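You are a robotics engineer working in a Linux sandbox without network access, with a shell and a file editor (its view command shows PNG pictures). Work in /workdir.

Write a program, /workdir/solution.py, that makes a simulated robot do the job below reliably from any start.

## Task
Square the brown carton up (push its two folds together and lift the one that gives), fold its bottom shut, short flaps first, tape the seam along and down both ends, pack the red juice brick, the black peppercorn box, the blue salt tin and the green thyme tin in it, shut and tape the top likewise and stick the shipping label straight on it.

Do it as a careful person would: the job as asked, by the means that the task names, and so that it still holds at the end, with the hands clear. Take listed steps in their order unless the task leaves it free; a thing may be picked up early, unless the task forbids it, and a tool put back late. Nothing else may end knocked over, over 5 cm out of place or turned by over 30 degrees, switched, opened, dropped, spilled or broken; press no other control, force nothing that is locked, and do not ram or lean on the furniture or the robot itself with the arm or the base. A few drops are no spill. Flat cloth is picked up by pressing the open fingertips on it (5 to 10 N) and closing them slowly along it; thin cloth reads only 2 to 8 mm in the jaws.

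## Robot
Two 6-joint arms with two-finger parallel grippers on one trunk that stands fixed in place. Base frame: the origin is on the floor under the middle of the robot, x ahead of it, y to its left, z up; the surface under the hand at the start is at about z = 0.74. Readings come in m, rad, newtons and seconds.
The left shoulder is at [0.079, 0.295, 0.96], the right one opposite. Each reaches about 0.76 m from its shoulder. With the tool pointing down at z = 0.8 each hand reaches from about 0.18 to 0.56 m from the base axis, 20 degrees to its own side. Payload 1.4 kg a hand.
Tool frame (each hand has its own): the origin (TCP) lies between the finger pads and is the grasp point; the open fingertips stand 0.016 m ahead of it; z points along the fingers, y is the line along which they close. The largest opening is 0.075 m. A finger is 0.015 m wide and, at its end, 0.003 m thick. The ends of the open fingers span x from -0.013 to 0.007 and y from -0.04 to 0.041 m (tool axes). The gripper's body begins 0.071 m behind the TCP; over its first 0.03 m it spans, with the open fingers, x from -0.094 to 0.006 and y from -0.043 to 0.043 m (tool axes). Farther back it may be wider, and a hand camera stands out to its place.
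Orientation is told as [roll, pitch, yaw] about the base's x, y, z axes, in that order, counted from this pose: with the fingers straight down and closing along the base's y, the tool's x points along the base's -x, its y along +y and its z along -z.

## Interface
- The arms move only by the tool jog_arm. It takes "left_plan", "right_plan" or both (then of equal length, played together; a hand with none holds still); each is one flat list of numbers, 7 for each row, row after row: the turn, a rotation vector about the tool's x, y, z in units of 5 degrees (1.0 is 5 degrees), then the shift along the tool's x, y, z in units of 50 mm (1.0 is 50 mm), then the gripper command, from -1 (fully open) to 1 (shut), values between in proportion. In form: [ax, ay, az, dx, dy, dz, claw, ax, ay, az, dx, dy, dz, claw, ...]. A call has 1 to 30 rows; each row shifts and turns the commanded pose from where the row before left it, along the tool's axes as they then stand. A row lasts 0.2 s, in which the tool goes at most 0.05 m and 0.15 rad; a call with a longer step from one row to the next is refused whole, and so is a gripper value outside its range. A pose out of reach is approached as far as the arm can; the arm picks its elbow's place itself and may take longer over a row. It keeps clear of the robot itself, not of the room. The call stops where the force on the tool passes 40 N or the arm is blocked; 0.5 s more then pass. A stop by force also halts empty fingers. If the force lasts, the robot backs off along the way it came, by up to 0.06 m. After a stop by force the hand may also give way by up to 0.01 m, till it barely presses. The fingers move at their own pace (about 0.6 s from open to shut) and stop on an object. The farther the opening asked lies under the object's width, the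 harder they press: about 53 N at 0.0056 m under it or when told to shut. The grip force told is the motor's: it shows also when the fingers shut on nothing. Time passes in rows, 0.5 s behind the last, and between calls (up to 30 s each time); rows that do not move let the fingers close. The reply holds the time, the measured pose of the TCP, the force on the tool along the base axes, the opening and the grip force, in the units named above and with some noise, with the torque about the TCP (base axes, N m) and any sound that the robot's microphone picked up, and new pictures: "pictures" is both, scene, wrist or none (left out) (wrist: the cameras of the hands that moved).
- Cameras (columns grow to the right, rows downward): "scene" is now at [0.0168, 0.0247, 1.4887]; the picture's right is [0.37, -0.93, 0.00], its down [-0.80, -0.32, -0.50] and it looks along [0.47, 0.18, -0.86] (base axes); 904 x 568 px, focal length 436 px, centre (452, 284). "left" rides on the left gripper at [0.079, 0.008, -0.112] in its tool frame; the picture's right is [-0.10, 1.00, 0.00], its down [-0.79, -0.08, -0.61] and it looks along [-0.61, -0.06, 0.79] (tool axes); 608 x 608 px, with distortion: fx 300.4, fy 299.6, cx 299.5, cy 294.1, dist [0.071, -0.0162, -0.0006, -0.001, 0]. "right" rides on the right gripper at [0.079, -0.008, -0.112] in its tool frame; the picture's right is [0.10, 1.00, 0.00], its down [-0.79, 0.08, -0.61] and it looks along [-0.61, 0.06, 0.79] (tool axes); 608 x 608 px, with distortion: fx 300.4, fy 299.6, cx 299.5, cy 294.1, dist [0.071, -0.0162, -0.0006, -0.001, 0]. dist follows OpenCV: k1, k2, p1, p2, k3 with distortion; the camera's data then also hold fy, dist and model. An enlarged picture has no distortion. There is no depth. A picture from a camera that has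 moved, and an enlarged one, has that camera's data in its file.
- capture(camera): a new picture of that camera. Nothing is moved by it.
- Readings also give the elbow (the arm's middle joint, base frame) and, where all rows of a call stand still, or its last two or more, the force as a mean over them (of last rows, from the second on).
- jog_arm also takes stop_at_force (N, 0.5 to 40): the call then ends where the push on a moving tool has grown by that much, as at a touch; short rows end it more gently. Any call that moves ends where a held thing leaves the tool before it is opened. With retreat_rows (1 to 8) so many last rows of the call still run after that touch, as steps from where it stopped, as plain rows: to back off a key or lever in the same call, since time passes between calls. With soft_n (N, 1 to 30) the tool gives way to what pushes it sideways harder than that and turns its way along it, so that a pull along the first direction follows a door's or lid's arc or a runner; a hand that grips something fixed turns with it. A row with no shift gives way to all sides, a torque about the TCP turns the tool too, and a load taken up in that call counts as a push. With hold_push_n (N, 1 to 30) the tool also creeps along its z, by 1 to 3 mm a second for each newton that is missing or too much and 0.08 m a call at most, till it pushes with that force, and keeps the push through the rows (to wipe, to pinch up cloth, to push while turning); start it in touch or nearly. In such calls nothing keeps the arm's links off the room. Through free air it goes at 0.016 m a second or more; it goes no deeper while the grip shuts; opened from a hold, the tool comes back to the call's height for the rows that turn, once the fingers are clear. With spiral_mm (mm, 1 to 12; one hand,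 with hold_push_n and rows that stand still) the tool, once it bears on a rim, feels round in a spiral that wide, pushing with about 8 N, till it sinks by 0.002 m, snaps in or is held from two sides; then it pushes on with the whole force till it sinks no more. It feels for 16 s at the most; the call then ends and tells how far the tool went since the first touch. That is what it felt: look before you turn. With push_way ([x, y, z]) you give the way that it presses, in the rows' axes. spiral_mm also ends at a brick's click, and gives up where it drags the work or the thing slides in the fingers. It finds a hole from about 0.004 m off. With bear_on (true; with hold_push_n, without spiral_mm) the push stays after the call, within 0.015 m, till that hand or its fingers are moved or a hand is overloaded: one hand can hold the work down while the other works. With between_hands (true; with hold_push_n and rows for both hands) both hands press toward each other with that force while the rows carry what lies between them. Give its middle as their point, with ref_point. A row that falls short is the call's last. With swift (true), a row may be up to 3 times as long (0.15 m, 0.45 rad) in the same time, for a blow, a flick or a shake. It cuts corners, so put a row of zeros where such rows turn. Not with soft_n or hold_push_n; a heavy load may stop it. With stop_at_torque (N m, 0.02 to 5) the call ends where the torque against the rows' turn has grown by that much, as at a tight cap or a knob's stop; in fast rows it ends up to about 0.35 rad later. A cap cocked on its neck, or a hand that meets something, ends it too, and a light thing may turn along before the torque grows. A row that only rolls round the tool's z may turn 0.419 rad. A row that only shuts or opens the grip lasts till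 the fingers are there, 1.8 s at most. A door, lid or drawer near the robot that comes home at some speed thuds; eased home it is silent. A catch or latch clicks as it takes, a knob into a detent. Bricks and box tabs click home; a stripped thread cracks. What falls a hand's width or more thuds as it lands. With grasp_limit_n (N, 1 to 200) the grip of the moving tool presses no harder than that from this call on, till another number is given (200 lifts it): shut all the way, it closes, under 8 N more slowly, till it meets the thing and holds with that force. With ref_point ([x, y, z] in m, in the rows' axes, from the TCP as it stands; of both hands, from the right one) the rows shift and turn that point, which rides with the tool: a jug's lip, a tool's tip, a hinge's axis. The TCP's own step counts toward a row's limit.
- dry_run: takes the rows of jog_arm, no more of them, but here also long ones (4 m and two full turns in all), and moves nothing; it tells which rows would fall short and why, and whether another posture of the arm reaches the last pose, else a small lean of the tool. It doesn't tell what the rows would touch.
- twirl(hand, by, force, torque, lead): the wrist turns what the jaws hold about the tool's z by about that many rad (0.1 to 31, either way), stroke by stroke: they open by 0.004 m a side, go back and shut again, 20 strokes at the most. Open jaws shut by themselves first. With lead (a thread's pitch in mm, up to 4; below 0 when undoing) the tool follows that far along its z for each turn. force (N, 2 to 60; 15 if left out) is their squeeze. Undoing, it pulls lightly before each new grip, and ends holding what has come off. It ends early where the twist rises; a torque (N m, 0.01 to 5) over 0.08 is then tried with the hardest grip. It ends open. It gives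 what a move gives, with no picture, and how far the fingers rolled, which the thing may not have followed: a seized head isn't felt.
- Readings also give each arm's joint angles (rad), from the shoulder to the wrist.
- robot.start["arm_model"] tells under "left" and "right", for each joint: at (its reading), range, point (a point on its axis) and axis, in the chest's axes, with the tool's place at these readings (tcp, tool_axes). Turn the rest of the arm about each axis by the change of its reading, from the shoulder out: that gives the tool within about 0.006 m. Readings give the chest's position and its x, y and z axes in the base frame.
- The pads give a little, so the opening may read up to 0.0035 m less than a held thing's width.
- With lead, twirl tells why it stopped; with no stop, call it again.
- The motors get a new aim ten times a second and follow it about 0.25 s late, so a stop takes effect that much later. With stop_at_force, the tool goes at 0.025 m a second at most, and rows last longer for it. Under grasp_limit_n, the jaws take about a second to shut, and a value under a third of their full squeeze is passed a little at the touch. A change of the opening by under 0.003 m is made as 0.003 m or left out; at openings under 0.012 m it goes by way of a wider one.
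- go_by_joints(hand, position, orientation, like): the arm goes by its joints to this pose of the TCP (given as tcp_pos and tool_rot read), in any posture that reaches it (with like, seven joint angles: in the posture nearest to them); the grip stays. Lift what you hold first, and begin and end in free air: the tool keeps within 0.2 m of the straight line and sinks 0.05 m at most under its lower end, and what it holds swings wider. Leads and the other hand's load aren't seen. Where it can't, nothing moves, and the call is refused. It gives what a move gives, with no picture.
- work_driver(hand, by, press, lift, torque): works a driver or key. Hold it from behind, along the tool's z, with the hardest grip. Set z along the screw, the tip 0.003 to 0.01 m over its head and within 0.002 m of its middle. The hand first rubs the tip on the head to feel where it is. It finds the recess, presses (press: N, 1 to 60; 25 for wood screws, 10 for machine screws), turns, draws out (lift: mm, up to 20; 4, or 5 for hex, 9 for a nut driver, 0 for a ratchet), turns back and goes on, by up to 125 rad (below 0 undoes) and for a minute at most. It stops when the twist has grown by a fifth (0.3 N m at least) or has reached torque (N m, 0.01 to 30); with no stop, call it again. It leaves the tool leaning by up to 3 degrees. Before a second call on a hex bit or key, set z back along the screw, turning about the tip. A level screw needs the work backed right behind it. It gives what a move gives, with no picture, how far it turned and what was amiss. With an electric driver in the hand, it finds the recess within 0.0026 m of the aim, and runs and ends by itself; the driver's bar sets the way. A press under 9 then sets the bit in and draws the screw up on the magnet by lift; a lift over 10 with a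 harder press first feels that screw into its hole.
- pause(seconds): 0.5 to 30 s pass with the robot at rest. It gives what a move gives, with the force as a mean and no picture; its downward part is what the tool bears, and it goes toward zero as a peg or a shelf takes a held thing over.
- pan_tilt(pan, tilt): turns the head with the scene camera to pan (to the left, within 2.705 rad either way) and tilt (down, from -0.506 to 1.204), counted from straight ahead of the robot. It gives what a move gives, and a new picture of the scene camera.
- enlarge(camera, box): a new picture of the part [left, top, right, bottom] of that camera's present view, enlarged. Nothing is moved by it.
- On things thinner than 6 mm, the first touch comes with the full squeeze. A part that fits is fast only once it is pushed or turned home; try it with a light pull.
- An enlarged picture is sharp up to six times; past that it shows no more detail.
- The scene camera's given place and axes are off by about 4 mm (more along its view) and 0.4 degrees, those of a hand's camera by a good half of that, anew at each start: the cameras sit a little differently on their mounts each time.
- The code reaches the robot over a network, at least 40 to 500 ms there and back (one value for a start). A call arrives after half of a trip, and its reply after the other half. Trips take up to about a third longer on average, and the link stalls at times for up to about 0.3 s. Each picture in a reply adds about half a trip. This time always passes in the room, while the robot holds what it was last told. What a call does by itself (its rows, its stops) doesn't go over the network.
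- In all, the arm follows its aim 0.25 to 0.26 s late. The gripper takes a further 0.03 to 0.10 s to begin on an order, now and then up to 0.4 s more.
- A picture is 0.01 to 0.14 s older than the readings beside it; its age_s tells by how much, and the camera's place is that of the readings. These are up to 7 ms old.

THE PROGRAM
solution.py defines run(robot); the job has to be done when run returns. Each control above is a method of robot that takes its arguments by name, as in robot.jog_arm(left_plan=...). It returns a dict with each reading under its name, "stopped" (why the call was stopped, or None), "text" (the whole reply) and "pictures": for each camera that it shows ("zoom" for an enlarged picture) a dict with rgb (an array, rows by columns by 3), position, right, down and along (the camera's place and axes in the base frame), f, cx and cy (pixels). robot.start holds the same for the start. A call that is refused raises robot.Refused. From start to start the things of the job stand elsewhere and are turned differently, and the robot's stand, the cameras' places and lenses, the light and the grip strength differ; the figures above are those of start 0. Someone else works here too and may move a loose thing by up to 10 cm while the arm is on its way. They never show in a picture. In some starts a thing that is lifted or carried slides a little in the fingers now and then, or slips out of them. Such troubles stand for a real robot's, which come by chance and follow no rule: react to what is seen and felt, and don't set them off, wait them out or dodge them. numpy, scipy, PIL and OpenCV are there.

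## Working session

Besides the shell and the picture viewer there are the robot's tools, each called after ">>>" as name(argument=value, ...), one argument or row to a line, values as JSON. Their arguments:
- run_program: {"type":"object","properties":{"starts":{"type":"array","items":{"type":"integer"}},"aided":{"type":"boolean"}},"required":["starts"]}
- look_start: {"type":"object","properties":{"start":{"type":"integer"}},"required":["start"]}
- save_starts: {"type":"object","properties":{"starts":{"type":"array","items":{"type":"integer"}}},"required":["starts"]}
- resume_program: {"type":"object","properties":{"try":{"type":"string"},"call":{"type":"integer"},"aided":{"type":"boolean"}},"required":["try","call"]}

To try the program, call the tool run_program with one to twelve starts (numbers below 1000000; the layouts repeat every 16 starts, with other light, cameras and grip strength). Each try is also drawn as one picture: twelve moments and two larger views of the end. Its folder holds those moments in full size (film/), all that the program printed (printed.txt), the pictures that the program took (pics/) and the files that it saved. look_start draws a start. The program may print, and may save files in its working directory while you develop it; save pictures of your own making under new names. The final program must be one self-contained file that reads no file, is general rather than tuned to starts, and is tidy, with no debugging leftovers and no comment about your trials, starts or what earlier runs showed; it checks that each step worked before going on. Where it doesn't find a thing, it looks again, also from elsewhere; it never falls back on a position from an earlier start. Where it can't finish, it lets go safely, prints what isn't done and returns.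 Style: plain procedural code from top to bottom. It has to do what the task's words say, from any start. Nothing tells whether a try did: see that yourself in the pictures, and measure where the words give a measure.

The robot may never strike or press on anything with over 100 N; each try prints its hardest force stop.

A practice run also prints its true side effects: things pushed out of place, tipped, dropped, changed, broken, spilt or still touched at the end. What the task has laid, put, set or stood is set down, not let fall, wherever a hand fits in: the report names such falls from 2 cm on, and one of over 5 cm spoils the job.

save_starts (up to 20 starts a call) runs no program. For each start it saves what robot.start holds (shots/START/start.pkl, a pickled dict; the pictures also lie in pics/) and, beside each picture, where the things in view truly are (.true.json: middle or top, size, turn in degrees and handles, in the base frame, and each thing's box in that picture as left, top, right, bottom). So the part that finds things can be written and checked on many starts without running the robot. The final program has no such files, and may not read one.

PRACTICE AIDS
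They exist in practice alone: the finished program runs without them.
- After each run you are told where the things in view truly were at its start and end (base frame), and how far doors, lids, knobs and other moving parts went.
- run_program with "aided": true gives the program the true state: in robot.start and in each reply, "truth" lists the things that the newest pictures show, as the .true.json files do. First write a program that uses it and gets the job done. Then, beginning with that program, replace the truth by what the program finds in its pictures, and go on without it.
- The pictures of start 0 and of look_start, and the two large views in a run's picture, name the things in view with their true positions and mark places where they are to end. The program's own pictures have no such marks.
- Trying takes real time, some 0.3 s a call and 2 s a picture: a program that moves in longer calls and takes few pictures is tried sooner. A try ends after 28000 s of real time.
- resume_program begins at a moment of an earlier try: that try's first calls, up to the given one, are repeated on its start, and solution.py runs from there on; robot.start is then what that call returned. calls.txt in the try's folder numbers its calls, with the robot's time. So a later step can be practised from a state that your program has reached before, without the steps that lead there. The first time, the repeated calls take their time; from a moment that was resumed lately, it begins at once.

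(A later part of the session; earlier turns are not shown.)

```bash
cd /workdir && cat src/h_pack.py src/i_label.py src/i_room.py
```

```text
# ---- packing
FLOOR = TABLE + 2 * BOARD + 0.001
SLOTS = {'red juice brick': (-0.05, 0.034), 'black peppercorn box': (-0.05, -0.034), 'blue salt tin': (0.035, 0.034), 'green thyme tin': (0.035, -0.034)}
def bending_ways(K, flaps, i, angle):
    boards = panels(K, S['skew'], flaps); F, half = boards.pop(8 + (i + 2) % 4)
    steps = [turned(flaps, 1, {i: a}) for a in np.linspace(flaps[1, i], angle * D, 9)]
    def way(*how):
        T = pinch(half[0], *how)
        return [shifted(T, -0.05 * T[:3, 2]), T]
    R, rating = pick('right', F, ways(way, (1, -1), (120, 105, 135), half[0] - V(0.012, 0.027), (1, -1)), 0.012, width=0.03, skip=['arm'], carton=boards); yield R, rating, steps
    pitches = [(p, q) for p in (0, -10, -20, -30) for q in (-20, -30)]
    L, rating = sweep('left', K, i, steps, 0.02, 0.058, pitches, ROLLS, (0, -0.02, 0.02), R, V(-0.04, 0, 0.13) if i % 2 else V(0, 0, 0.09), -1); yield L, rating, steps
def bend_flap(i, angle):
    """Hold the carton by the opposite top flap, and bend this one outward to this angle, from which it springs back."""
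    K = S['K']; ((above, hold), _, steps), (L, _, _) = best(*bending_ways(K, S['flaps'], i, angle))
    pinch_flap('right', above, hold); travel('left', L[0], 0.02); follow(K, {'left': (i, L, 0.02, 5 if i % 2 else 7)}, steps, hold, -1)
    go('left', L[-3], L[-4], L[-5], L[-1]); push('right', hold, 0 * Z); jaws('right', 0.03); go('right', above)
    set_carton(K, S['skew'], turned(steps[-1], 1, {i: angle / 2 * D}))
def bend(i, angle):
    work(lambda: bend_flap(i, angle), lambda: measure(1, some_flaps(1, [i], 10)) and S['flaps'][1, i] < -25 * D)
def item_grip(half, grasp, turn=0):
    """The hand's pose in an item's frame: the jaws close along its y, on its upper part."""
    lean, along, twist = grasp
    return frame(rz(turn * D), 0 * Z) @ tool(lean, twist, 180, (half[0] - half[1]) * along, 0, half[2] - 0.017)
def item_balls(half): return np.column_stack([np.vstack([CORNERS, CORNERS[::2] * V(1, 0, 1), CORNERS[::2] * V(0, 1, 1)]) * (half - 0.006), np.full(16, 0.006)])
def jaws_for(half): return min(2 * half[1] + 0.022, 0.075)
# A grasp is the fingers' lean, their place along the item and their twist; the awkward ones only serve to move an item.
GRASPS = [(lean, 0.5, 0) for lean in (0, 8, 15, 22, -8, 32)]
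AWKWARD = [(lean, along, twist) for twist in (0, 14, -14) for along in (0.5, -1) for lean in (-24, 15, 28, 40)]
HOLDS = list(itertools.product(GRASPS, HANDS))
def taking_way(name, G, grasp, hand):
    """The best way down onto this item in this frame, by this grasp."""
    half = S['things'][name][0][1]; turns = range(0, 360, 20) if abs(half[0] - half[1]) < 0.001 else (0, 180)
    return pick(hand, G, ways(lambda t: [shifted(item_grip(half, grasp, t), z * Z) for z in (0.08, 0)], turns), 0.008, width=jaws_for(half), skip=[name])
def out_from_under(G, half):
    """The step that takes an item out from under the label's free end."""
    P = at(inv(S['at']['label']) @ G, GRID * half); under = (np.abs(P[:, 1]) < 0.056) & (P[:, 0] < 0)
    return -S['at']['label'][:3, 0] * (P[under, 0] + LABEL[0] / 2 + 0.012).max(initial=0)
def take_item(name, grasp, hand):
    G, half = S['things'][name][0]; (_, grip), _ = best(taking_way(name, G, grasp, hand))[0]
    take(hand, name, inv(G) @ grip, jaws_for(half), 2 * half[1], 10); carry(hand, inv(item_grip(half, grasp)), item_balls(half)); S['load'][hand] = Z, 0 * Z
    T = shifted(pose(hand), out_from_under(G, half)); go(hand, shifted(T, 0.008 * Z), shifted(T, 0.08 * Z))
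def any_grasp(name, G, hands=HANDS):
    """The best grasp and hand for this item in this frame, and their rating."""
    choices = [(grasp, hand) for grasp in GRASPS + AWKWARD for hand in hands]
    return search(lambda how: [taking_way(name, G, *how)[1]], choices, np.arange(len(choices)) * 0.005)
def bulk(name): return box(S['K'], LENGTH + 2 * BOARD, WIDTH + 2 * BOARD, HEIGHT) if name == 'carton' else S['things'][name][0]
def shoving_width(name): return min(2 * bulk(name)[1][1] - 0.025, 0.07)
def shoving_way(name, axis, far, force, hand):
    """The best way for both fingertips to push a thing so far with this force, on the side that faces away from this axis."""
    G, half = bulk(name); along = unit(force * V(1, 1, 0)); step = far * along; behind = G[:3, 3] - half[2] * Z - along * (dot(np.abs(axis @ G[:3, :3]), half) + 0.005) / dot(along, axis)
    stops = (0, 0.015, 0.09), (0, 0.015, 0), *[(part, 0, 0) for part in np.linspace(0, 1, 3 + 2 * (far > 0.09))], (1, 0.015, 0), (1, 0.015, 0.045), (1, 0.015, 0.09)
    def way(pitch, roll, camera, height):
        R = rz(heading(axis)) @ rx(roll * D) @ aim_axes(pitch * D, 0, camera * D); flank = (2 - height) * half[2] * max(-np.tan(pitch * D), 0)
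        return [frame(R, behind + part * step - (back + flank) * axis + height * half[2] * Z - up * unit(R[:, 2] - 0.5 * Z)) for part, back, up in stops]
    options = ways(way, (55, 45, 30, 15, 0, -10, -20), ROLLS, (0, 180), (0.7, 1, 1.35))
    # Fingers that lean back and aside at once bear unevenly on the thing's upper edge, and turn it.
    options[1].reshape(7, 7, 2, 3)[5:, 1:] += 0.005
    moving = [(np.array([shifted(T, part * step) for part, _, _ in stops]), half) for T, half in S['things'][name]]
    return pick(hand, np.eye(4), options, 0.004, 0.9 * force, width=shoving_width(name), skip={name} - {'carton'}, touch=['carton'], tips=8, carton=moving + S['things']['carton'] * (name != 'carton'))
def shove(name, axis, far, force, hand):
    """Push a thing along the table with about this force, harder while it lags, and sideways while it strays."""
    (near, behind, *on, back, _, off), _ = best(shoving_way(name, axis, far, force, hand))[0]; step = (on[-1] - on[0])[:3, 3]; aside = np.cross(Z, axis); steer = 0
    P('  shove', name, hand, np.round(step, 3), round(_, 1))  # dev
    travel(hand, near, shoving_width(name)); go(hand, between(near, behind, 0.8)); servo(hand, behind, limit=5); part = 0.7
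    for T in on:
        while True:
            push(hand, T, part * force + steer * norm(force) * aside, 0.04); lag = T[:3, 3] - tip(hand); steer = np.clip(steer + 6 * dot(lag, aside), -0.3, 0.3)
            P('    lag', np.round([dot(lag, axis), dot(lag, aside), lag[2]], 3), round(part, 2), round(steer, 2))  # dev
            if part > 1.35 or dot(lag, axis) < 0.004: break
            part += 0.12
    loc(on[-1], 'shoved')  # dev
    if name == 'carton': set_carton(shifted(S['K'], step), S['skew'], S['flaps'])
    else: set_thing(name, shifted(S['at'][name], step))
    push(hand, back, 0 * Z); go(hand, off)
def shove_item(name):
    """Push an item that cannot be gripped where it lies along the table, to where it can."""
    G, half = S['things'][name][0]; choices = [(level(a * D), far, 2 * level(a * D), hand) for far in (0.04, 0.08, 0.12) for a in range(0, 360, 15) for hand in HANDS]
    def rate(how):
        T = shifted(G, how[0] * how[1]); yield min(inside(T[:3, 3]) - 0.04, clearance([(between(G, T, t), half) for t in (0.33, 0.67, 1)], name) + 0.004) / 0.008
        yield any_grasp(name, T)[1]
        yield shoving_way(name, *how)[1]
    shove(name, *search(rate, choices, [3 * how[1] for how in choices])[0]); park(); locate(name)
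# About where the carton will stand open for packing.
PACKING = place(0.44, -0.03, 160 * D) @ offset(0, 0, HEIGHT / 2 + BOARD)
def handy(name, G):
    """How well an item in this frame can be taken while the carton stands open for packing."""
    things = S['things']; S['things'] = dict(things, carton=panels(PACKING, 90 * D, V((90, 90, 90, 90), (-45, -52, 0, 0)) * D))
    rating = min(box_gap(b, G[:3, 3])[0] for b in S['things']['carton']) / 0.08, search(lambda how: [taking_way(name, G, *how)[1]], HOLDS[:8], np.zeros(8))[1]; S['things'] = things
    return min(rating)
def aloof(G):
    """How well an item in this frame keeps out of the room that the opening will take up."""
    return min([box_gap(b, G[:3, 3])[0] for b in S['busy']], default=1) / 0.04 - 1
def is_free(p, name):
    """Whether this spot is one that the right hand could put a small item on, were this item gone."""
    return 0.22 < norm((p - BASE['right'])[:2]) < 0.56 and inside(p) > 0.045 and aloof(offset(*p)) > 0.3 and clearance([box(offset(*p), 0.05, 0.05, 0.03)], name) > 0.02
def move_item(name, work):
    """Set an item down on a free spot, far from the place of the work, and handy for packing if there is such a spot; else where the other hand can take it on."""
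    def carry_item():
        locate(name)
        if any_grasp(name, S['things'][name][0][0])[1] < 0: shove_item(name)
        G, half = S['things'][name][0]; grasps = {hand: any_grasp(name, G, [hand]) for hand in HANDS}; choices, prices = [], []
        def rate(how):
            T, grasp, hand = how
            yield min(grasps[hand][1] + 0.3, max(aloof(T), 0.3))
            yield min(inside(T[:3, 3]) - 0.04, clearance([(shifted(T, half[2] * Z), half), (T, half)], name) - 0.015) / 0.02
            yield taking_way(name, T, grasp, hand)[1]
            yield max(handy(name, T), 0.4)
            if aloof(T) < 0: yield max(0.05, *[taking_way(name, T, plain, OTHER[hand])[1] - 0.6 for plain in GRASPS[:3]])
        spots = spread_over(S['at']['table'] @ offset(0, 0, half[2]), TOP[1], 0.025); free = spots[[is_free(p, name) for p in spots]]
        for ((grasp, hand), _), p in itertools.product(grasps.values(), spots):
            for turn in (0, 0.6, -0.6)[:1 + 2 * int(half[0] > half[1])] * int(0.22 < norm((p - BASE[hand])[:2]) < 0.56):
                choices.append((frame(rz(heading(p - BASE['left' if p[1] > -0.15 else 'right']) + turn), p), grasp, hand))
                waste = sum(box_gap((choices[-1][0], half), free) < 0.05) / (len(free) + 10) + (norm(p - G[:3, 3]) < 0.06)
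                prices.append(0.5 - min(norm(p[:2] - work[:2, 3]), 0.45) + 0.4 * waste + 0.02 * min((GRASPS + AWKWARD).index(grasp), 8) + 0.03 * (hand == 'right'))
        (goal, grasp, hand), rating = search(rate, choices, prices); (_, down), _ = best(taking_way(name, goal, grasp, hand))[0]
        P('  item', name, hand, np.round(G[:2, 3], 3), np.round(goal[:2, 3], 3), grasp, round(rating, 2))  # dev
        if rating < 0: raise Failed('there is no free spot for the %s' % name)
        take_item(name, grasp, hand); _, G, T = S['taken'][hand]; S['taken'][hand] = name, down @ inv(T) @ G, down; put_back(hand)
    def seen():
        park(); locate(name)
        return True
    persist(carry_item, seen, 4, strict=True)
def plan_room(rate, choices, prices):
    """The best choice, its rating, and the items that have to be moved for it, if that helps much."""
    choice, rating = search(rate, choices, prices); items = {name: S['things'].pop(name) for name in ITEMS if name in S['things'] and rating < 0.75}; in_the_way = []
    other, better = search(rate, choices, prices) if items else (choice, rating)
    if better > rating + 0.25:
        choice, rating = other, better
        for name in items:
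            S['things'][name] = items[name]
            if search(rate, [choice], [0])[1] < rating - 0.15: in_the_way.append(name); del S['things'][name]
    S['things'].update(items)
    return choice, rating, in_the_way
def make_room(rate, choices, prices, work=None):
    """The best choice and its rating, with the items moved away from the place of the work, or else from the chosen frame."""
    choice, rating, in_the_way = plan_room(rate, choices, prices)
    for name in in_the_way: move_item(name, choice if work is None else work)
    return choice, rating
def floor(): return frame(rz(heading(np.sign(S['K'][0, 0]) * S['K'][:3, 0])), V(*S['K'][:2, 3], FLOOR))
def slots(name):
    """The places for an item, on the carton's floor or on what is packed, and their prices; its own corner is cheapest."""
    own = V(*SLOTS[name], 0); free = [V(x, y, 0) for x in (-0.065, -0.05, -0.025, 0, 0.02, 0.035, 0.05, 0.065) for y in (0.034, -0.034)]
    tops = [at(inv(floor()), at(T, 0, 0, half[2])) for T, half in S['packed'].values() if T[2, 3] < FLOOR + 0.03]
    prices = V(*[(norm(p - own) > 0) * 0.3 + norm(p - own) for p in free], *[0.55] * len(tops))
    return free + tops, prices + [0.5 * sum(norm(p - tried) < 0.03 for tried in S['blocked']) for p in free + tops]
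def packing_ways(name, slot, grasp, hand):
    """The best way to take this item by this grasp, and to set it on this place in the carton."""
    G, half = S['things'][name][0]; grip = item_grip(half, grasp)
    yield taking_way(name, G, grasp, hand)
    def way(tilt, pitch, turn, du, lean):
        T = frame(rx(tilt * D) @ ry(pitch * D) @ rz(turn * D), slot + V(du, 0, half[2] + 0.015)) @ grip; entry, mouth = tool(lean, 0, 180, -0.06, 0, 0.207), tool(lean, 0, 180, -0.02, 0, 0.152)
        over = shifted(T, V(0, -T[1, 2] * 0.03, 0.04))
        return [entry, mouth, between(mouth, over, 0.6), over, T]
    options = ways(way, np.copysign(V(12, 17, 22), slot[1]), (0, 6, -6, 12), (0, 10, -10), (0, 0.006, -0.006), (15, 25)); carry(hand, inv(grip), item_balls(half))
    rated = pick(hand, floor(), options, 0.01, width=2 * half[1] + 0.008, skip=[name]); carry(hand, None, None)
    yield rated
def put_in(name):
    """Take an item gently, and set it down in its corner of the carton."""
    def plan(): return search(lambda how: (r for _, r in packing_ways(name, slot, *how)), HOLDS, [0.02 * GRASPS.index(grasp) + 0.2 * (grasp[0] > 30) + 0.1 * HANDS.index(hand) for grasp, hand in HOLDS])
    def fit(slot): return search(lambda grasp: [list(packing_ways(name, slot, grasp, 'left'))[1][1]], GRASPS[:3], np.arange(3) * 0.1)[1]
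    def lower():
        go(hand, way[1]); servo(hand, way[1], 1); go(hand, *way[2:4], speed=0.08); servo(hand, way[3], limit=6)
        go(hand, way[4], speed=0.05); push(hand, shifted(way[4], -0.012 * Z), -3 * Z); T = pose(hand) @ inv(item_grip(half, grasp))
        loc(np.eye(4), name)  # dev
        if T[2, 3] > FLOOR + slot[2] + half[2] + 0.022 or opening(hand) < half[1]: raise Failed('the %s does not get to the bottom' % name)
        release(hand, 2 * half[1] + 0.01); S['packed'][name] = frame(rz(heading(T[:3, 0])), V(*T[:2, 3], FLOOR + slot[2] + half[2])), half
        P('   item', TR.get(name), np.round(T[:3, 3], 3))  # dev
    locate(name); slot = search(lambda slot: [fit(slot) + 0.75], *slots(name))[0]; room = fit(slot); (grasp, hand), rating = plan()
    P('  slot', name, slot, round(room, 2), hand, grasp, round(rating, 2))  # dev
    if rating < min(0.5, room - 0.25): move_item(name, S['K']); (grasp, hand), rating = plan()
    _, (way, _) = best(*packing_ways(name, slot, grasp, hand)); half = S['things'][name][0][1]
    take_item(name, grasp, hand); travel(hand, way[0], speed=0.15); trouble = attempt(lower)
    go(hand, *[T for T in way[:0:-1] if T[2, 3] > tip(hand)[2] - 0.015], way[0])
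    if trouble: S['blocked'].append(slot); raise Failed(trouble)
# The items' red and blue against their green, as logarithms, beyond those of the card.
TINTS = {None: (0, 0), 'red juice brick': (0.7, 0.3), 'black peppercorn box': (-0.2, 0.28), 'blue salt tin': (-0.55, 0.6), 'green thyme tin': (-0.5, 0)}
def seen_inside(pic):
    """The boxes round the items that show on the carton's floor."""
    F = floor() @ offset(-0.09, -0.07, 0); grid = np.stack(np.meshgrid(np.arange(180), np.arange(140), [34]), -1)[:, :, 0] / 1000; found = {}
    tint = np.log(sample(cv2.GaussianBlur(pic['rgb'], (0, 0), 1.5), pixel(pic, at(F, grid))) + 4); tint = tint[..., ::2] - tint[..., 1:2]; tint -= np.median(tint, (0, 1))
    nearest = norm(tint[:, :, None] - np.array(list(TINTS.values()))).argmin(-1); taken = np.zeros(nearest.shape, np.uint8)
    for name in ITEMS:
        mask = np.uint8(cv2.blur(np.float32(nearest == list(TINTS).index(name)) * (1 - taken), (15, 15)) > 0.4)
        for rim in cv2.findContours(mask, cv2.RETR_EXTERNAL, cv2.CHAIN_APPROX_SIMPLE)[0]:
            if cv2.contourArea(rim) < 650: continue
            middle, size, turn = cv2.minAreaRect(rim); height = 2 * S['kind'][name][1]; cv2.drawContours(taken, [rim], -1, 1, cv2.FILLED); cv2.drawContours(taken, [rim], -1, 1, 7)
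            found[name] = box(F @ frame(rz(turn * D), V(*middle, height * 500) / 1000), *V(*size) / 1000, height)
    return found
def is_packed(name):
    """Look into the carton, and note where the items have come to lie."""
    park(); seen = seen_inside(close_up(S['K'][:3, 3], 0.14))
    P('  inside', *[(n[:3], np.round(at(inv(floor()), T[:3, 3])[:2], 3), np.round(half[:2] * 2, 3)) for n, (T, half) in seen.items()])  # dev
    for n in seen.keys() & {name, *S['packed']}:
        if n not in S['packed'] or S['packed'][n][0][2, 3] - S['packed'][n][1][2] < FLOOR + 0.02: S['packed'][n] = seen[n]; S['at'].pop(n, None); S['things'].pop(n, None)
    S['things']['packed'] = list(S['packed'].values())
    return measure() and name in S['packed']
def pack():
    """Spread the top flaps that are in the way, and put the items in."""
    S['packed'] = {}; bend(sides(S['K'], (0, 2))[0], -85); bend(ends(S['K'])[0], -110)
    mark('spread')  # dev
    for name in SLOTS: S['blocked'] = []; work(lambda: put_in(name), lambda: is_packed(name))
    del S['things']['packed']
# ---- the label
def label_grip(lean, slant, camera, x, z):
    """A pose in the label's frame with the jaws on its near end, slanted to its length."""
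    return tool(lean, slant, camera, 0.016 - LABEL[0] / 2 + x, 0, z)
def label_spot():
    """The frame that the label is to have on the left half of the top."""
    return seam(S['K']) @ frame(rz(np.pi), -0.032 * Y)
def label_ways(slant, camera):
    """The left hand's ways to peel the label off and to lay it down, far end first."""
    free = LABEL[0] - 0.016; peel = (-0.045, 0), (0, 0), (-0.005, 0.03), (-0.03, 0.09)
    lay = [(free - np.sqrt(free ** 2 - min(z, 0.05) ** 2), z) for z in (0.075, 0.05, 0.035, 0.02, 0.006)] + [(-0.04, 0.015)]
    yield pick('left', S['at']['label'], ways(lambda lean: [label_grip(lean, slant, camera, *p) for p in peel], (70, 65, 60, 52)), 0.01, width=0.03, touch=['label'])
    yield pick('left', label_spot(), ways(lambda lean: [label_grip(lean, slant, camera, *p) for p in lay], (62, 56, 50)), 0.006, width=0, touch=['carton'])
def best_label_grip():
    grips = list(itertools.product(range(-45, 46, 5), (90, -90))); del S['things']['label'][2:]
    return search(lambda how: (r for _, r in label_ways(*how)), grips, [abs(slant) / 60 for slant, _ in grips])
def dabs(places, hands=HANDS):
    """The poses over and on these places of the label, for the best of these hands; and that hand."""
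    options = ways(lambda lean, toward, camera: [tool(lean, toward, camera, x, y, z) for x, y in places for z in (0.025, 0)], (12, 5, 20), (90, 45, 0, 135, -45, -90), range(0, 360, 45))
    way, _, hand = best(max([(*pick(hand, label_spot(), options, 0.015, width=0.03, touch=['carton']), hand) for hand in hands[::-1]], key=lambda rated: rated[1]))[0]
    return way.reshape(-1, 2, 4, 4), hand
def lay_label():
    """Peel the label off its feeder, lay it on the carton, and hold it there while the fingers let go."""
    locate('label'); slant, camera = best_label_grip()[0]; ((near, grip, *lift), _), ((above, *lay, off), _) = best(*label_ways(slant, camera))
    travel('left', near, 0.03); servo('left', near); was = S['at']['label']; pic = close_up(was[:3, 3], 0.1)
    if in_view('label', pic) and (not check('label', [pic], 0.012, 0.5) or norm((S['at']['label'] - was)[:3, 3]) > 0.006): raise Failed('the label is not where it was')
    del S['things']['label'][2:]; go('left', grip, speed=0.05); servo('left', grip, limit=5); jaws('left', 0); go('left', *lift, speed=0.06)
    lab('lifted')  # dev
    carry('left', np.eye(4), np.array([(x, 0, z, 0.03) for x in (-0.015, 0.015) for z in (0.04, 0.07)])); travel('left', above, speed=0.15); carry('left', None, None); servo('left', above)
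    lab('above')  # dev
    if check('label', [close_up(was[:3, 3], 0.1)]): raise Failed('the label has stayed on its feeder')
    R = axes(above[:3, 2], label_spot()[:3, :3] @ level((90 + slant) * D))[:, [2, 0, 1]] @ ry(5 * D) @ rz(-slant * D); held = frame(R, tip('left')) @ offset(LABEL[0] / 2 - 0.016, 0, 0)
    T, share = refine([close_up(held[:3, 3], 0.12)], 'white', KINDS['label'][3], held, 0.02, 0.5)
    P('  label held', round(share, 2), np.round(at(inv(held), T[:3, 3]), 3), round(heading((inv(held) @ T)[:3, 0]) / D, 1))  # dev
    if share > 0.6: *lay, off = held @ inv(T) @ np.array([*lay, off])
    go('left', *lay, speed=0.04); servo('left', lay[-1], limit=5); (over, hold), = dabs([(0.035, 0)], ['right'])[0]
    lab('laid')  # dev
    travel('right', over, 0.03); servo('right', shifted(hold, 0.012 * Z)); push('right', hold, -6 * Z)
    play({'left': bear('left', shifted(lay[-1], 0.004 * Z))}, widths={'left': 0.014}); go('left', off, speed=0.04); park('left'); lift_off('right', hold, 0.03 * Z)
    lab('free')  # dev
def label_lies():
    """Look whether the label lies straight on the top."""
    measure(); goal = label_spot(); T, share = refine([close_up(goal[:3, 3], 0.14)], 'white', KINDS['label'][3], goal, 0.02)
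    P('  label lies', round(share, 2), np.round(at(inv(goal), T[:3, 3]), 3), round(heading((inv(goal) @ T)[:3, 0]) / D, 1))  # dev
    return share > 0.5 and norm((T - goal)[:3, 0]) < 10 * D
def stick_label():
    persist(lay_label, label_lies); spots, hand = dabs([(x, y) for x in (0.035, 0, -0.035) for y in (0.015, -0.015)]); travel(hand, spots[0][0], 0.03)
    for over, on in spots: go(hand, over); push(hand, on, -5 * Z); push(hand, over, 0 * Z)
    lab('dabbed')  # dev
    if not label_lies(): raise Failed('the label does not lie straight')
def lab(tag):  # dev
    T = label_spot(); t = truth().get('shipping label')
    P('   label', tag, t and (np.round(at(inv(T), t['centre']), 3), round(t['yaw'] + 90 - heading(T[:3, 0]) / D), t['tilt'], t['foot_top_z']), 'tip', np.round(at(inv(T), tip('left')), 3), np.round(felt('left'), 1), opening('left'))
# ---- making room on a crowded table
def drawing_way(name, top, step):
    """The best way for the right hand's open fingertips to ride on this point of a thing's top, by this step."""
    out = heading(top - BASE['right']) / D; stops = (0, 0.04), (0, 0), (0.5, 0), (1, 0), (1, 0.04)
    options = ways(lambda lean, aside, camera: [tool(lean, out + aside, camera, top + part * step + up * Z) for part, up in stops], (0, 10, 20), (0, 40, -40), (180, 0))
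    return pick('right', np.eye(4), options, 0.01, width=0.055, skip=[name])
def draw_along(name, top, step):
    """Press on a thing's top, and draw it along the table by this step."""
    (above, *way, off), _ = best(drawing_way(name, top, step))[0]
    travel('right', above, 0.055); servo('right', shifted(way[0], 0.012 * Z)); push('right', way[0], -8 * Z); push('right', way, 2 * unit(step) - 8 * Z, 0.04)
    for force in (3.5, 5, 6.5, 8):
        loc(way[-1], 'drawn')  # dev
        if dot(way[-1][:3, 3] - tip('right'), unit(step)) > 0.005: push('right', way[-1], force * unit(step) - 8 * Z, 0.04)
    lift_off('right', way[-1], (off - way[-1])[:3, 3])
def free_gun():
    """If the gun lies too near the robot to be gripped, draw it away; it will be put back as near its place as the hand gets."""
    def reach(G): return max(gun_reach(grip, G) for grip in GRIPS)
    def draw_gun():
        now = S['at']['gun']; draw_along('gun', at(now @ ROLL[0], 0, 0, ROLL[1][2]), 0.06 * away); set_thing('gun', shifted(now, 0.05 * away))
    def drawn():
        park(); locate('gun')
        return reach(S['at']['gun']) > 0.3
    if reach(S['at']['gun']) > -0.3: return
    spots = [shifted(S['at']['gun'] @ frame(rz(turn * D), 0 * Z), 0.03 * level(a * D)) for turn in (0, 12, -12) for a in range(0, 360, 30)]
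    S['home']['gun'] = max(spots, key=lambda G: reach(G) + reach(between(S['at']['gun'], G, 0.7))); away = unit((S['home']['gun'] - S['at']['gun'])[:3, 3]); persist(draw_gun, drawn)
def lane(G):
    """The room that the label's feeder takes up on its way between this frame and the one beside its own place."""
    home = S['home']['label']; x, y, _ = at(inv(home), G[:3, 3])
    return home @ offset(x, y / 2, 0) @ FEEDER[0], FEEDER[1] + abs(y) / 2 * Y
def slide_feeder(goal):
    """Push the label's feeder along one of its axes into this frame, a step at a time; pushing a little upward eases it."""
    def rest(): return (goal - S['at']['label'])[:3, 3]
    axis = max([*goal[:3, :2].T, *-goal[:3, :2].T], key=lambda axis: dot(axis, rest())); aside = np.cross(Z, axis); doubt = {'left': 0.25, 'right': 0}; stuck = 0
    for _ in range(20):
        way = dot(rest(), axis); force = 11.5 * unit(axis + np.clip(dot(rest(), aside) / 0.08, -0.28, 0.28) * aside) + 3.5 * Z
        if way < 0.01: return
        choices = [(axis, min(far, way + min(0.007 * stuck, 0.014)), force, hand) for far in (0.15, 0.1, 0.05) for hand in HANDS]
        how = search(lambda how: [shoving_way('label', *how)[1]], choices, [0.45 - 3 * far + doubt[hand] for _, far, _, hand in choices])[0]
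        if attempt(shove, 'label', *how): let_go()
        park(); locate('label'); stuck = (stuck + 1) * (dot(rest(), axis) > way - 0.012); doubt[how[3]] += 0.15 * (stuck > 0)
    raise Failed("the label's feeder does not slide")
def move_items(names):
    """Move these items out of the way, the easiest to grip first."""
    names = list(names)
    while names: move_item(names.pop(np.argmax([any_grasp(name, S['things'][name][0][0])[1] for name in names])), PACKING)
def clear_table():
    """Plan where the carton is to be opened, and move the items, the label's feeder and the gun that would be in the way."""
    free_gun(); things = dict(S['things']); home = S['at']['label']
    for name in ('gun', *ITEMS): del S['things'][name]
    def rate(G):
        set_thing('label', G); yield 1 if G is home else clearance([lane(G)], 'label') / 0.008
        yield search(opening_rating, *opening_spots())[1]
    shifts = [V(x, y * side, 0) for x, y in ((0.027, 0.027), (0.028, 0.3), (0.028, 0.35), (0.028, 0.4)) for side in (1, -1)]
    aside = search(rate, [home] + [home @ offset(*shift) for shift in shifts], np.r_[0, 0.5 + norm(np.array(shifts))])[0]
    set_thing('label', aside); goal = search(opening_rating, *opening_spots())[0]
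    P('  feeder', np.round(at(inv(home), aside[:3, 3]), 3), 'opening', np.round(goal[:2, 3], 3), round(heading(goal[:3, 0]) / D))  # dev
    S['busy'] = [lane(aside), *panels(*raised(goal, 135)), *[(T @ SHEET[0], SHEET[1]) for T in sheet_path(sheet(), goal)[0]]]; set_thing('label', home); S['things'] = things
    def in_the_way(name): return aside is not home and aloof(S['at'][name]) < 0
    names = [name for name in ITEMS if handy(name, S['things'][name][0][0]) < 0.5 or in_the_way(name)]
    first = [name for name in names if aside is not home and box_gap(lane(aside), S['at'][name][:3, 3])[0] < 0.11]; move_items(first)
    for G in (home @ offset(at(inv(home), aside[:3, 3])[0], 0, 0), aside) * (aside is not home): slide_feeder(G)
    del S['busy'][0]; move_items([name for name in names if name not in first]); move_items(filter(in_the_way, ITEMS)); clear_gun()
def feeder_back():
    """Draw the carton out of the way to the label if need be, and slide the label's feeder back if it is far from its place."""
    home, now = S['home']['label'], S['at']['label']; K, *shape = carton_state()
    def away(): return norm((S['at']['label'] - home)[:3, 3]) > 0.047
    def clear(): return min(box_gap(lane(now), at(T, CORNERS * half)).min() for T, half in S['things']['carton'])
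    def rate(step):
        set_carton(shifted(K, step), *shape); yield min(clear() - 0.02, clearance(S['things']['carton']), inside(at(S['K'], CORNERS * V(0.1, 0.07, 0)))) / 0.025
        yield drawing_way('carton', seam(K)[:3, 3], step)[1]
        yield best_label_grip()[1]
    def draw_carton(): draw_along('carton', seam(S['K'])[:3, 3], spot - S['K'][:3, 3]); set_carton(frame(S['K'][:3, :3], spot), *shape)
    if not away() and best_label_grip()[1] > -0.2: return
    goal = home @ offset(0.015, 0, 0) if away() else now
    steps = spread_over(np.eye(4), V(0.21, 0.21), 0.03); set_thing('label', goal); spot = K[:3, 3] + search(rate, steps, norm(steps))[0]; set_thing('label', now); set_carton(K, *shape)
    P('  spot', np.round(spot, 3))  # dev
    persist(draw_carton, lambda: measure() and norm(spot - S['K'][:3, 3]) < 0.02); locate('label')
    for _ in range(3):
        if away(): slide_feeder(goal)
    if away(): raise Failed("the label's feeder is not back in its place")
```

```bash
cd /workdir && cat src/j_run.py src/z_dev.py; cat mf.sh; cat mk.py
```

```text
# ---- the job
def work_rating(K):
    """How well the upper end can be folded and taped with the carton in this frame."""
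    end = upper_end(K); left, right = sides(K, (0, 2)); flaps = turned(S['flaps'], end, {left: -47 * D, ends(K)[0]: -52 * D * end})
    creased = turned(flaps, end, {1: 48 * D, 3: 48 * D}); locked = turned(flaps, end, {1: 86 * D, 3: 86 * D, left: 44 * D})
    if end: yield clearance(panels(K, S['skew'], turned(flaps, end, {left: -85 * D}))) / 0.05
    yield from (way[1] for way in taping_ways(K, locked))
    yield from (way[1] + 0.3 for way in [*[crease_way('right', K, flaps, i) for i in (1, 3)], *locking_ways(K, creased), *long_flap_ways(K, locked, right)])
def stand(end):
    """Stand the carton where the hands can work on it, with this end up."""
    spots = np.array(list(itertools.product(V(0.405, 0.42, 0.435) + 0.015 * end, np.arange(-0.085 + 0.04 * end, 0.06, 0.02), (160, 155, 165) + (-20, -25, -15) * end)))
    prices = 3 * norm(spots[:, :2] - V(0.42 + 0.015 * end, -0.045)) + np.abs(spots[:, 2] % 180 - 160) / 150
    def rate(K):
        yield carton_path(S['K'], K)[1]
        yield from work_rating(K)
        yield max(way[1] for way in carry_ways(K, end)) + 0.1
    S['spot'] = make_room(rate, [standing(x, y, turn * D, end) for x, y, turn in spots], prices)[0]; bring(S['spot'])
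def turn_over():
    def tipped():
        measure(1, 6); K = S['K']
        if K[2, 2] < -0.7 and not tape_shows(()): set_carton(resting(K @ frame(ry(np.pi), 0 * Z), S['skew'], S['flaps']), S['skew'], S['flaps']); measure(1, 6)
        return S['K'][2, 2] > -0.7
    persist(tip_over, tipped)
    mark('tipped')  # dev
    stand(1)
STEPS = [('finding the things', survey), ('making room', clear_table), ('squaring the carton up', square_up), ('standing it bottom up', lambda: stand(0)),
         ('folding the bottom', shut_end), ('taping the bottom', tape_seam), ('turning the carton over', turn_over), ('packing', pack), ('folding the top', shut_end), ('taping the top', tape_seam),
         ('putting the gun back', lambda: move_gun(S['home']['gun'])), ('putting the feeder back', feeder_back), ('sticking the label on', stick_label)]
def run(robot):
    begin(robot)
    first = restore()  # dev
    for k, (name, step) in enumerate(STEPS):
        if k < first or k > LAST: continue  # dev
        S['step'] = k; P('BEGIN', name, S['n'], round(S['last']['t']))  # dev
        trouble = attempt(step)
        if trouble:
            let_go(); attempt(park); print('Stopped, as %s. Not done: %s.' % (trouble, ', '.join(name for name, _ in STEPS[k:])))
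            P('FAILED', name, trouble)  # dev
            return
        S['step'] = k + 1; mark('s%d' % (k + 1))  # dev
    P('DONE')  # dev
# ---- practice only
WHICH = []
def why(hand, poses, enough, skip=(), force=None, **kw):
    q, m = ik(hand, np.array(poses)); names = list(S['things']) + ['arm']; out = {'reach': (round(m.min(), 2), int(m.argmin()), np.round(q[m.argmin()], 1).tolist())} if m.min() < enough * 10 else {}
    base = gap(hand, q, skip=names, **kw)
    for n in names + ['self']:
        g = gap(hand, q, skip=[k for k in names if k != n or k in skip], **kw); g = g if n == 'self' else np.where(g < base, g, 1)
        if g.min() < enough: out[n] = (round(g.min(), 3), int(g.argmin()))
    return str(out).replace('np.float64', '')
TR = {}
def truth():
    T = {t['name'].replace('brown carton ', ''): t for t in S['last'].get('truth', [])}; TR.update(T)
    return T
def show(tag=''):
    T = truth(); c = T.get('brown carton')
    P('   T', tag, (c['centre'], c['yaw'], c['tilt']) if c else None, ' '.join('%s:%.0f' % (''.join(w[0] for w in n.split()), t['now']) for n, t in sorted(T.items()) if abs(t.get('now', 0)) > 2 and n not in ('back wall',)))
def true_frame(name): return frame(rz(TR[name]['yaw'] * D), TR[name]['centre'])
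MARKS = {}
def mark(name):
    MARKS[name] = pickle.dumps(({k: v for k, v in S.items() if k not in ('robot', 'last')}, TR)); P('MARK', name, S['n'])
    pickle.dump(MARKS, open('marks.pkl', 'wb'))
def restore():
    import base64, zlib
    truth()
    if 'STATE' not in globals(): return 0
    s, t = pickle.loads(zlib.decompress(base64.b64decode(STATE[1]))); S.update(s); TR.update(t); S['sent'] = s.get('sent', dict(s['aim'])); S['taped'] = s['taped'] if np.ndim(s.get('taped')) else np.array([s['step'] > 5, s['step'] > 9])
    return S['step']
LAST = 99
import pickle
np.set_printoptions(suppress=True, precision=4, linewidth=200)
LOG = []
def P(*a):
    if not LOG: LOG.append(open('log.txt', 'w'))
    print(*a, file=LOG[0], flush=True)
def loc(C,tag):
    show(tag);P('      ',*['%s %s %s'%(h[0],np.round(at(inv(C),tip(h)),3),np.round(C[:3,:3].T@felt(h),1)) for h in HANDS])
def draw(pic,solids,name):
    im=np.ascontiguousarray(pic['rgb'].astype(np.uint8)[:,:,::-1]);im[pic['hidden']>0,0]=140
    for group in solids:
        for u in outline(pic,group)[3]: cv2.circle(im,tuple(int(a) for a in u),1,(255,255,0),-1)
    cv2.imwrite(name,im)
def report(tag,pic=None):
    T,h=S['things']['carton'][0];c=truth().get('brown carton')
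    P('  ==',tag,'front wall err',c and np.round((T[:3,3]-c['centre'])*1e3),'K',np.round(S['K'][:3,3],3),'long axis %.1f skew %.1f'%(heading(S['K'][:3,0])/D,S['skew']/D),np.round(S['flaps']/D).astype(int).tolist());show()
    if pic is not None: draw(pic,[solids(S['things']['carton'])],'fit_%03d.jpg'%S['n'])
def versus(name,T,tag=''):
    t=TR.get({'gun': 'red tape gun', 'label': 'shipping label', 'carton': 'brown carton'}.get(name, name))
    e=t and wrap(heading(T[:3,0])-t['yaw']*D-np.pi/2*(name in ('label','carton')))
    P('  at',name.split()[0],tag,np.round(T[:3,3],3),round(heading(T[:3,0])/D),*(('err',np.round((T[:3,3]-t['centre'])*1e3).astype(int),0 if 'tin' in name else round((wrap(2*e)/2 if name in ITEMS else e)/D,1)) if t else ()))
# mf.sh mark last runs: mock, short
W=${W:-2600} sh mm.sh "$@" | sed 's/low shove [^|]*|//g; s/shove label right [^|]*|/s/g; s/ juice brick\| salt tin\| thyme tin\| peppercorn box//g; s/, 0.5, 0)/)/g; s/9999[0-9]*//g'
import sys,pickle,base64,zlib,glob
files=[a for a in sys.argv[1:] if a.endswith('.py')];rest=[a for a in sys.argv[1:] if not a.endswith('.py')]
src=''.join(open(f).read() for f in files)
if rest:
    d=glob.glob('runs/'+rest[0]+'*')[0];m=pickle.load(open(d+'/marks.pkl','rb'))[rest[1]]
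    src+='\nSTATE=%r\n'%((rest[1],base64.b64encode(zlib.compress(m))),);print(d,'call',pickle.loads(m)[0]['n'])
open('solution.py','w').write(src)
```

```bash
cd /workdir && grep -h "robot's body" runs/120_start20[01]/log.txt runs/120_start21[06]/log.txt | cut -c1-700 | head -12; grep -h "out of reach" runs/120_start*/log.txt | grep -v "robot's body" | cut -c1-600 | head -8
```

```text
#403 t=680.4 r p=[ 0.3462 -0.2322  0.752 ] F=[ 2.   1.2 -6.3] o=0.0497 | l p=[0.2544 0.0108 0.7476] F=[-2.6 -1.  -3.9] o=0.0505 left hand out of reach, approached as far as the arm can: row 18 (row 18: the arm would meet the robot's body; short by 0.006 m and 0.035 rad)
#404 t=681.2 r p=[ 0.3476 -0.2306  0.7519] F=[ 2.7  2.  -6.4] o=0.0497 | l p=[0.2542 0.011  0.7475] F=[-2.9 -1.4 -2.7] o=0.0505 left hand out of reach, approached as far as the arm can: row 1 (row 1: the arm would meet the robot's body; short by 0.005 m and 0.035 rad)
#405 t=681.9 r p=[ 0.3505 -0.2289  0.7517] F=[ 2.5  2.2 -6.2] o=0.0499 | l p=[0.2541 0.0113 0.7475] F=[-2.9 -1.4 -2.7] o=0.0505 left hand out of reach, approached as far as the arm can: row 1 (row 1: the arm would meet the robot's body; short by 0.005 m and 0.035 rad)
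#406 t=682.7 r p=[ 0.3532 -0.2266  0.7518] F=[ 2.5  2.3 -6.5] o=0.0498 | l p=[0.2537 0.0116 0.7477] F=[-2.8 -1.4 -2.8] o=0.0505 left hand out of reach, approached as far as the arm can: row 1 (row 1: the arm would meet the robot's body; short by 0.005 m and 0.035 rad)
#407 t=683.5 r p=[ 0.3544 -0.2252  0.752 ] F=[ 2.3  2.5 -6.5] o=0.0499 | l p=[0.2537 0.0118 0.7476] F=[-2.9 -1.5 -2.8] o=0.0505 left hand out of reach, approached as far as the arm can: row 1 (row 1: the arm would meet the robot's body; short by 0.005 m and 0.035 rad)
#408 t=684.5 r p=[ 0.3596 -0.2203  0.7523] F=[ 2.   2.2 -6.8] o=0.0499 | l p=[0.2532 0.0123 0.7477] F=[-2.8 -1.5 -3. ] o=0.0505 left hand out of reach, approached as far as the arm can: row 1 (row 1: the arm would meet the robot's body; short by 0.006 m and 0.035 rad)
#409 t=685.2 r p=[ 0.3644 -0.2156  0.7526] F=[ 1.9  1.9 -7.1] o=0.0500 | l p=[0.2528 0.0128 0.7477] F=[-2.7 -1.6 -3. ] o=0.0505 left hand out of reach, approached as far as the arm can: row 1 (row 1: the arm would meet the robot's body; short by 0.006 m and 0.035 rad)
#410 t=686.0 r p=[ 0.3709 -0.2095  0.7529] F=[ 1.7  1.3 -6.9] o=0.0499 | l p=[0.2525 0.0132 0.7477] F=[-2.7 -1.6 -3. ] o=0.0505 left hand out of reach, approached as far as the arm can: row 1 (row 1: the arm would meet the robot's body; short by 0.005 m and 0.035 rad)
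#411 t=686.8 r p=[ 0.3722 -0.207   0.753 ] F=[ 1.5  1.2 -6.8] o=0.0500 | l p=[0.2524 0.0134 0.7477] F=[-2.7 -1.7 -3.1] o=0.0504 left hand out of reach, approached as far as the arm can: row 1 (row 1: the arm would meet the robot's body; short by 0.006 m and 0.035 rad)
#412 t=687.5 r p=[ 0.3857 -0.193   0.7543] F=[ 0.5 -0.  -6.2] o=0.0499 | l p=[0.2521 0.0142 0.7477] F=[-2.7 -1.6 -3. ] o=0.0505 left hand out of reach, approached as far as the arm can: row 1 (row 1: the arm would meet the robot's body; short by 0.006 m and 0.035 rad)
#413 t=688.4 r p=[ 0.3932 -0.1833  0.7548] F=[ 0.1 -1.  -5.3] o=0.0499 | l p=[0.252  0.0144 0.7477] F=[-2.6 -1.7 -3.1] o=0.0505 left hand out of reach, approached as far as the arm can: row 1 (row 1: the arm would meet the robot's body; short by 0.005 m and 0.035 rad)
#414 t=689.1 r p=[ 0.3948 -0.1808  0.7552] F=[-0.1 -1.2 -5.2] o=0.0499 | l p=[0.2519 0.0145 0.7477] F=[-2.6 -1.7 -3.1] o=0.0505 left hand out of reach, approached as far as the arm can: row 1 (row 1: the arm would meet the robot's body; short by 0.006 m and 0.035 rad)
#221 t=422.2 r p=[ 0.4101 -0.1333  0.9279] F=[-0.3 -2.6 -0.8] o=0.0297 right hand out of reach, approached as far as the arm can: row 1 (row 1: the arm can't take that pose from this posture; short by 0.0 m and 0.052 rad)
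#457 t=723.0 l p=[0.2507 0.0158 0.749 ] F=[-5.8 -0.7 34.3] o=0.0624 left hand out of reach, approached as far as the arm can: row 1 (row 1: the arm would meet the other arm; short by 0.013 m and 0.0 rad)
TROUBLE out of reach
#488 t=707.1 r p=[ 0.1467 -0.43    0.9431] F=[ 41.4 168.5 -64.2] o=0.0499 | l p=[0.2544 0.0137 0.7468] F=[-2.8 -0.9  0.9] o=0.0505 right hand out of reach, approached as far as the arm can: row 1 (row 1: joint 4 at its end (1 is at the shoulder); short by 0.008 m and 0.035 rad)
#491 t=709.7 r p=[ 0.1507 -0.4226  0.9379] F=[ 41.2 168.6 -55.2] o=0.0499 | l p=[0.2518 0.0289 0.7511] F=[-3.4 -2.2 23.3] o=0.0502 right hand out of reach, approached as far as the arm can: row 2 (row 2: joint 4 at its end (1 is at the shoulder); short by 0.01 m and 0.0 rad)
#492 t=710.5 r p=[ 0.1516 -0.4218  0.9373] F=[ 40.  166.  -54.7] o=0.0499 | l p=[0.2537 0.0255 0.7678] F=[-2.4 -1.2 13.5] o=0.0502 right hand out of reach, approached as far as the arm can: row 1 (row 1: joint 4 at its end (1 is at the shoulder); short by 0.013 m and 0.0 rad)
TROUBLE out of reach
#496 t=713.9 r p=[ 0.1512 -0.4219  0.9375] F=[ 0.1  0.2 -0.5] o=0.0620 right hand out of reach, approached as far as the arm can: row 1 (row 1: joint 4 at its end (1 is at the shoulder); short by 0.019 m and 0.07 rad)
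```

```bash
cd /workdir && sh tr.sh 120 1500; cat mm.sh; cat tr.sh
```

```text
192: 
194: [taping the bottom] 877:the tape has torn| [taping the top] 1675:the hands cannot reach that| [sticking the label] 1966:(left hand): the force on the tool passed its limit | 2019:the label has stayed on its feeder| 2060:the label has stayed on its feeder| 2073:the label has stayed on its feeder| 
195: 
197: [squaring the carton] 309:(left hand): the force on the tool passed its limit | [taping the bottom] 751:the hands cannot reach that| [packing] 1268:the hands cannot reach that| 
200: [making room] 497:the red juice brick is not in the hand| 624:(right hand): the arm was blocked (hand on something| 684:(right hand): the arm was blocked (hand on something| [squaring the carton] 1107:(left hand): the arm was blocked (hand on something | 1124:out of reach| 1125:route [-1.07  0.64  1.81  0.72 -0.04  0.82] [ 0.3  -| 1126:no free way for the left hand| [packing] 1957:the hands cannot reach that| [sticking the label] 2964:the hands cannot reach that| 2981:the hands cannot reach that| 3004:the hands cannot reach that| 3011:the hands cannot reach that| 
201: [making room] 554:(right hand): the arm was blocked (hand on something| 615:(right hand): the arm was blocked (hand on something| [squaring the carton] 1344:out of reach| 1345:the robot refuses: it found no way there; nothing mo| 1355:out of reach| 1368:out of reach| 1372:out of reach| 
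203: [folding the bottom] 450:the flap is not in the hand| 554:the flap is not in the hand| [packing] 1157:the red juice brick is not in the hand| 
210: [squaring the carton] 510:the walls do not give| [taping the bottom] 1052:the tape does not take| 1187:the tape does not take| [packing] 1772:out of reach| 1833:there is no free spot for the black peppercorn box| 1846:there is no free spot for the black peppercorn box| 1858:there is no free spot for the black peppercorn box| 1870:there is no free spot for the black peppercorn box| 1874:there is no free spot for the black peppercorn box| 1895:there is no free spot for the black peppercorn box| 1908:there is no free spot for the black peppercorn box| 1920:there is no free spot for the black peppercorn box| 1932:there is no free spot for the black peppercorn box| 1936:there is no free spot for the black peppercorn box| 1957:there is no free spot for the black peppercorn box| 1970:there is no free spot for the black peppercorn box| 1982:there is no free spot for the black peppercorn box| 1994:there is no free spot for the black peppercorn box| 1998:there is no free spot for the black peppercorn box| 2006:there is no free spot for the black peppercorn box| 
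216: [making room] 585:(right hand): the arm was blocked (hand on something| 644:(right hand): the arm was blocked (hand on something| 840:out of reach| 874:out of reach| 907:out of reach| 942:out of reach| 959:out of reach| 
217: [making room] 583:(right hand): the arm was blocked| 633:(right hand): the arm was blocked (hand on something| 688:(right hand): the arm was blocked (hand on something| 747:(right hand): the arm was blocked (hand on something| [packing] 1709:the hands cannot reach that| 1727:out of reach| 1927:UNREACHABLE right [-1.2968  1.2602  0.3521  1.5457 -| [taping the top] 2535:out of reach| 2554:out of reach| 2559:out of reach| 2570:out of reach| 2574:out of reach| 
232: [making room] 1154:the label's feeder does not slide| 
233: [making room] 613:(right hand): the arm was blocked (hand on something| 767:the red juice brick does not lie as it did| 862:(right hand): the held thing left the tool| [packing] 1728:the hands cannot reach that| 1738:the hands cannot reach that| 1748:the hands cannot reach that| 1758:the hands cannot reach that| 1765:the hands cannot reach that| 
# mm.sh mark last run... : mock runs, two at a time, one line each
m=$1; l=$2; shift; shift
printf '%s\n' "$@" | OMP_NUM_THREADS=1 OPENBLAS_NUM_THREADS=1 xargs -P2 -I{} sh -c "python mock.py {} $m $l > /tmp/mock_{}.txt 2>&1"
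for r in "$@"; do echo "$r: $(sed 's/  */ /g; s/\[ /[/g; s/ \]/]/g' /tmp/mock_$r.txt | grep -v ^Stopped | tr '\n' '|' | cut -c1-${W:-900})"; done
# tr.sh run : troubles of each start, with the step they came in
for d in runs/$1_start*; do echo "${d##*start}: $(awk '/^BEGIN/{s=$2" "$3" "$4; sub(/ [0-9]+.*/,"",s)} /^STEP/{n[s]++} /^TROUBLE|^UNREACH/{t=$0; sub(/TROUBLE /,"",t); sub(/; the commanded.*/,"",t); sub(/stopped in row [0-9]* /,"",t); if(s!=p){printf "[%s] ",s;p=s}; printf "%d:%s| ", NR, substr(t,1,52)}' $d/log.txt | cut -c1-${2:-600})"; done
```

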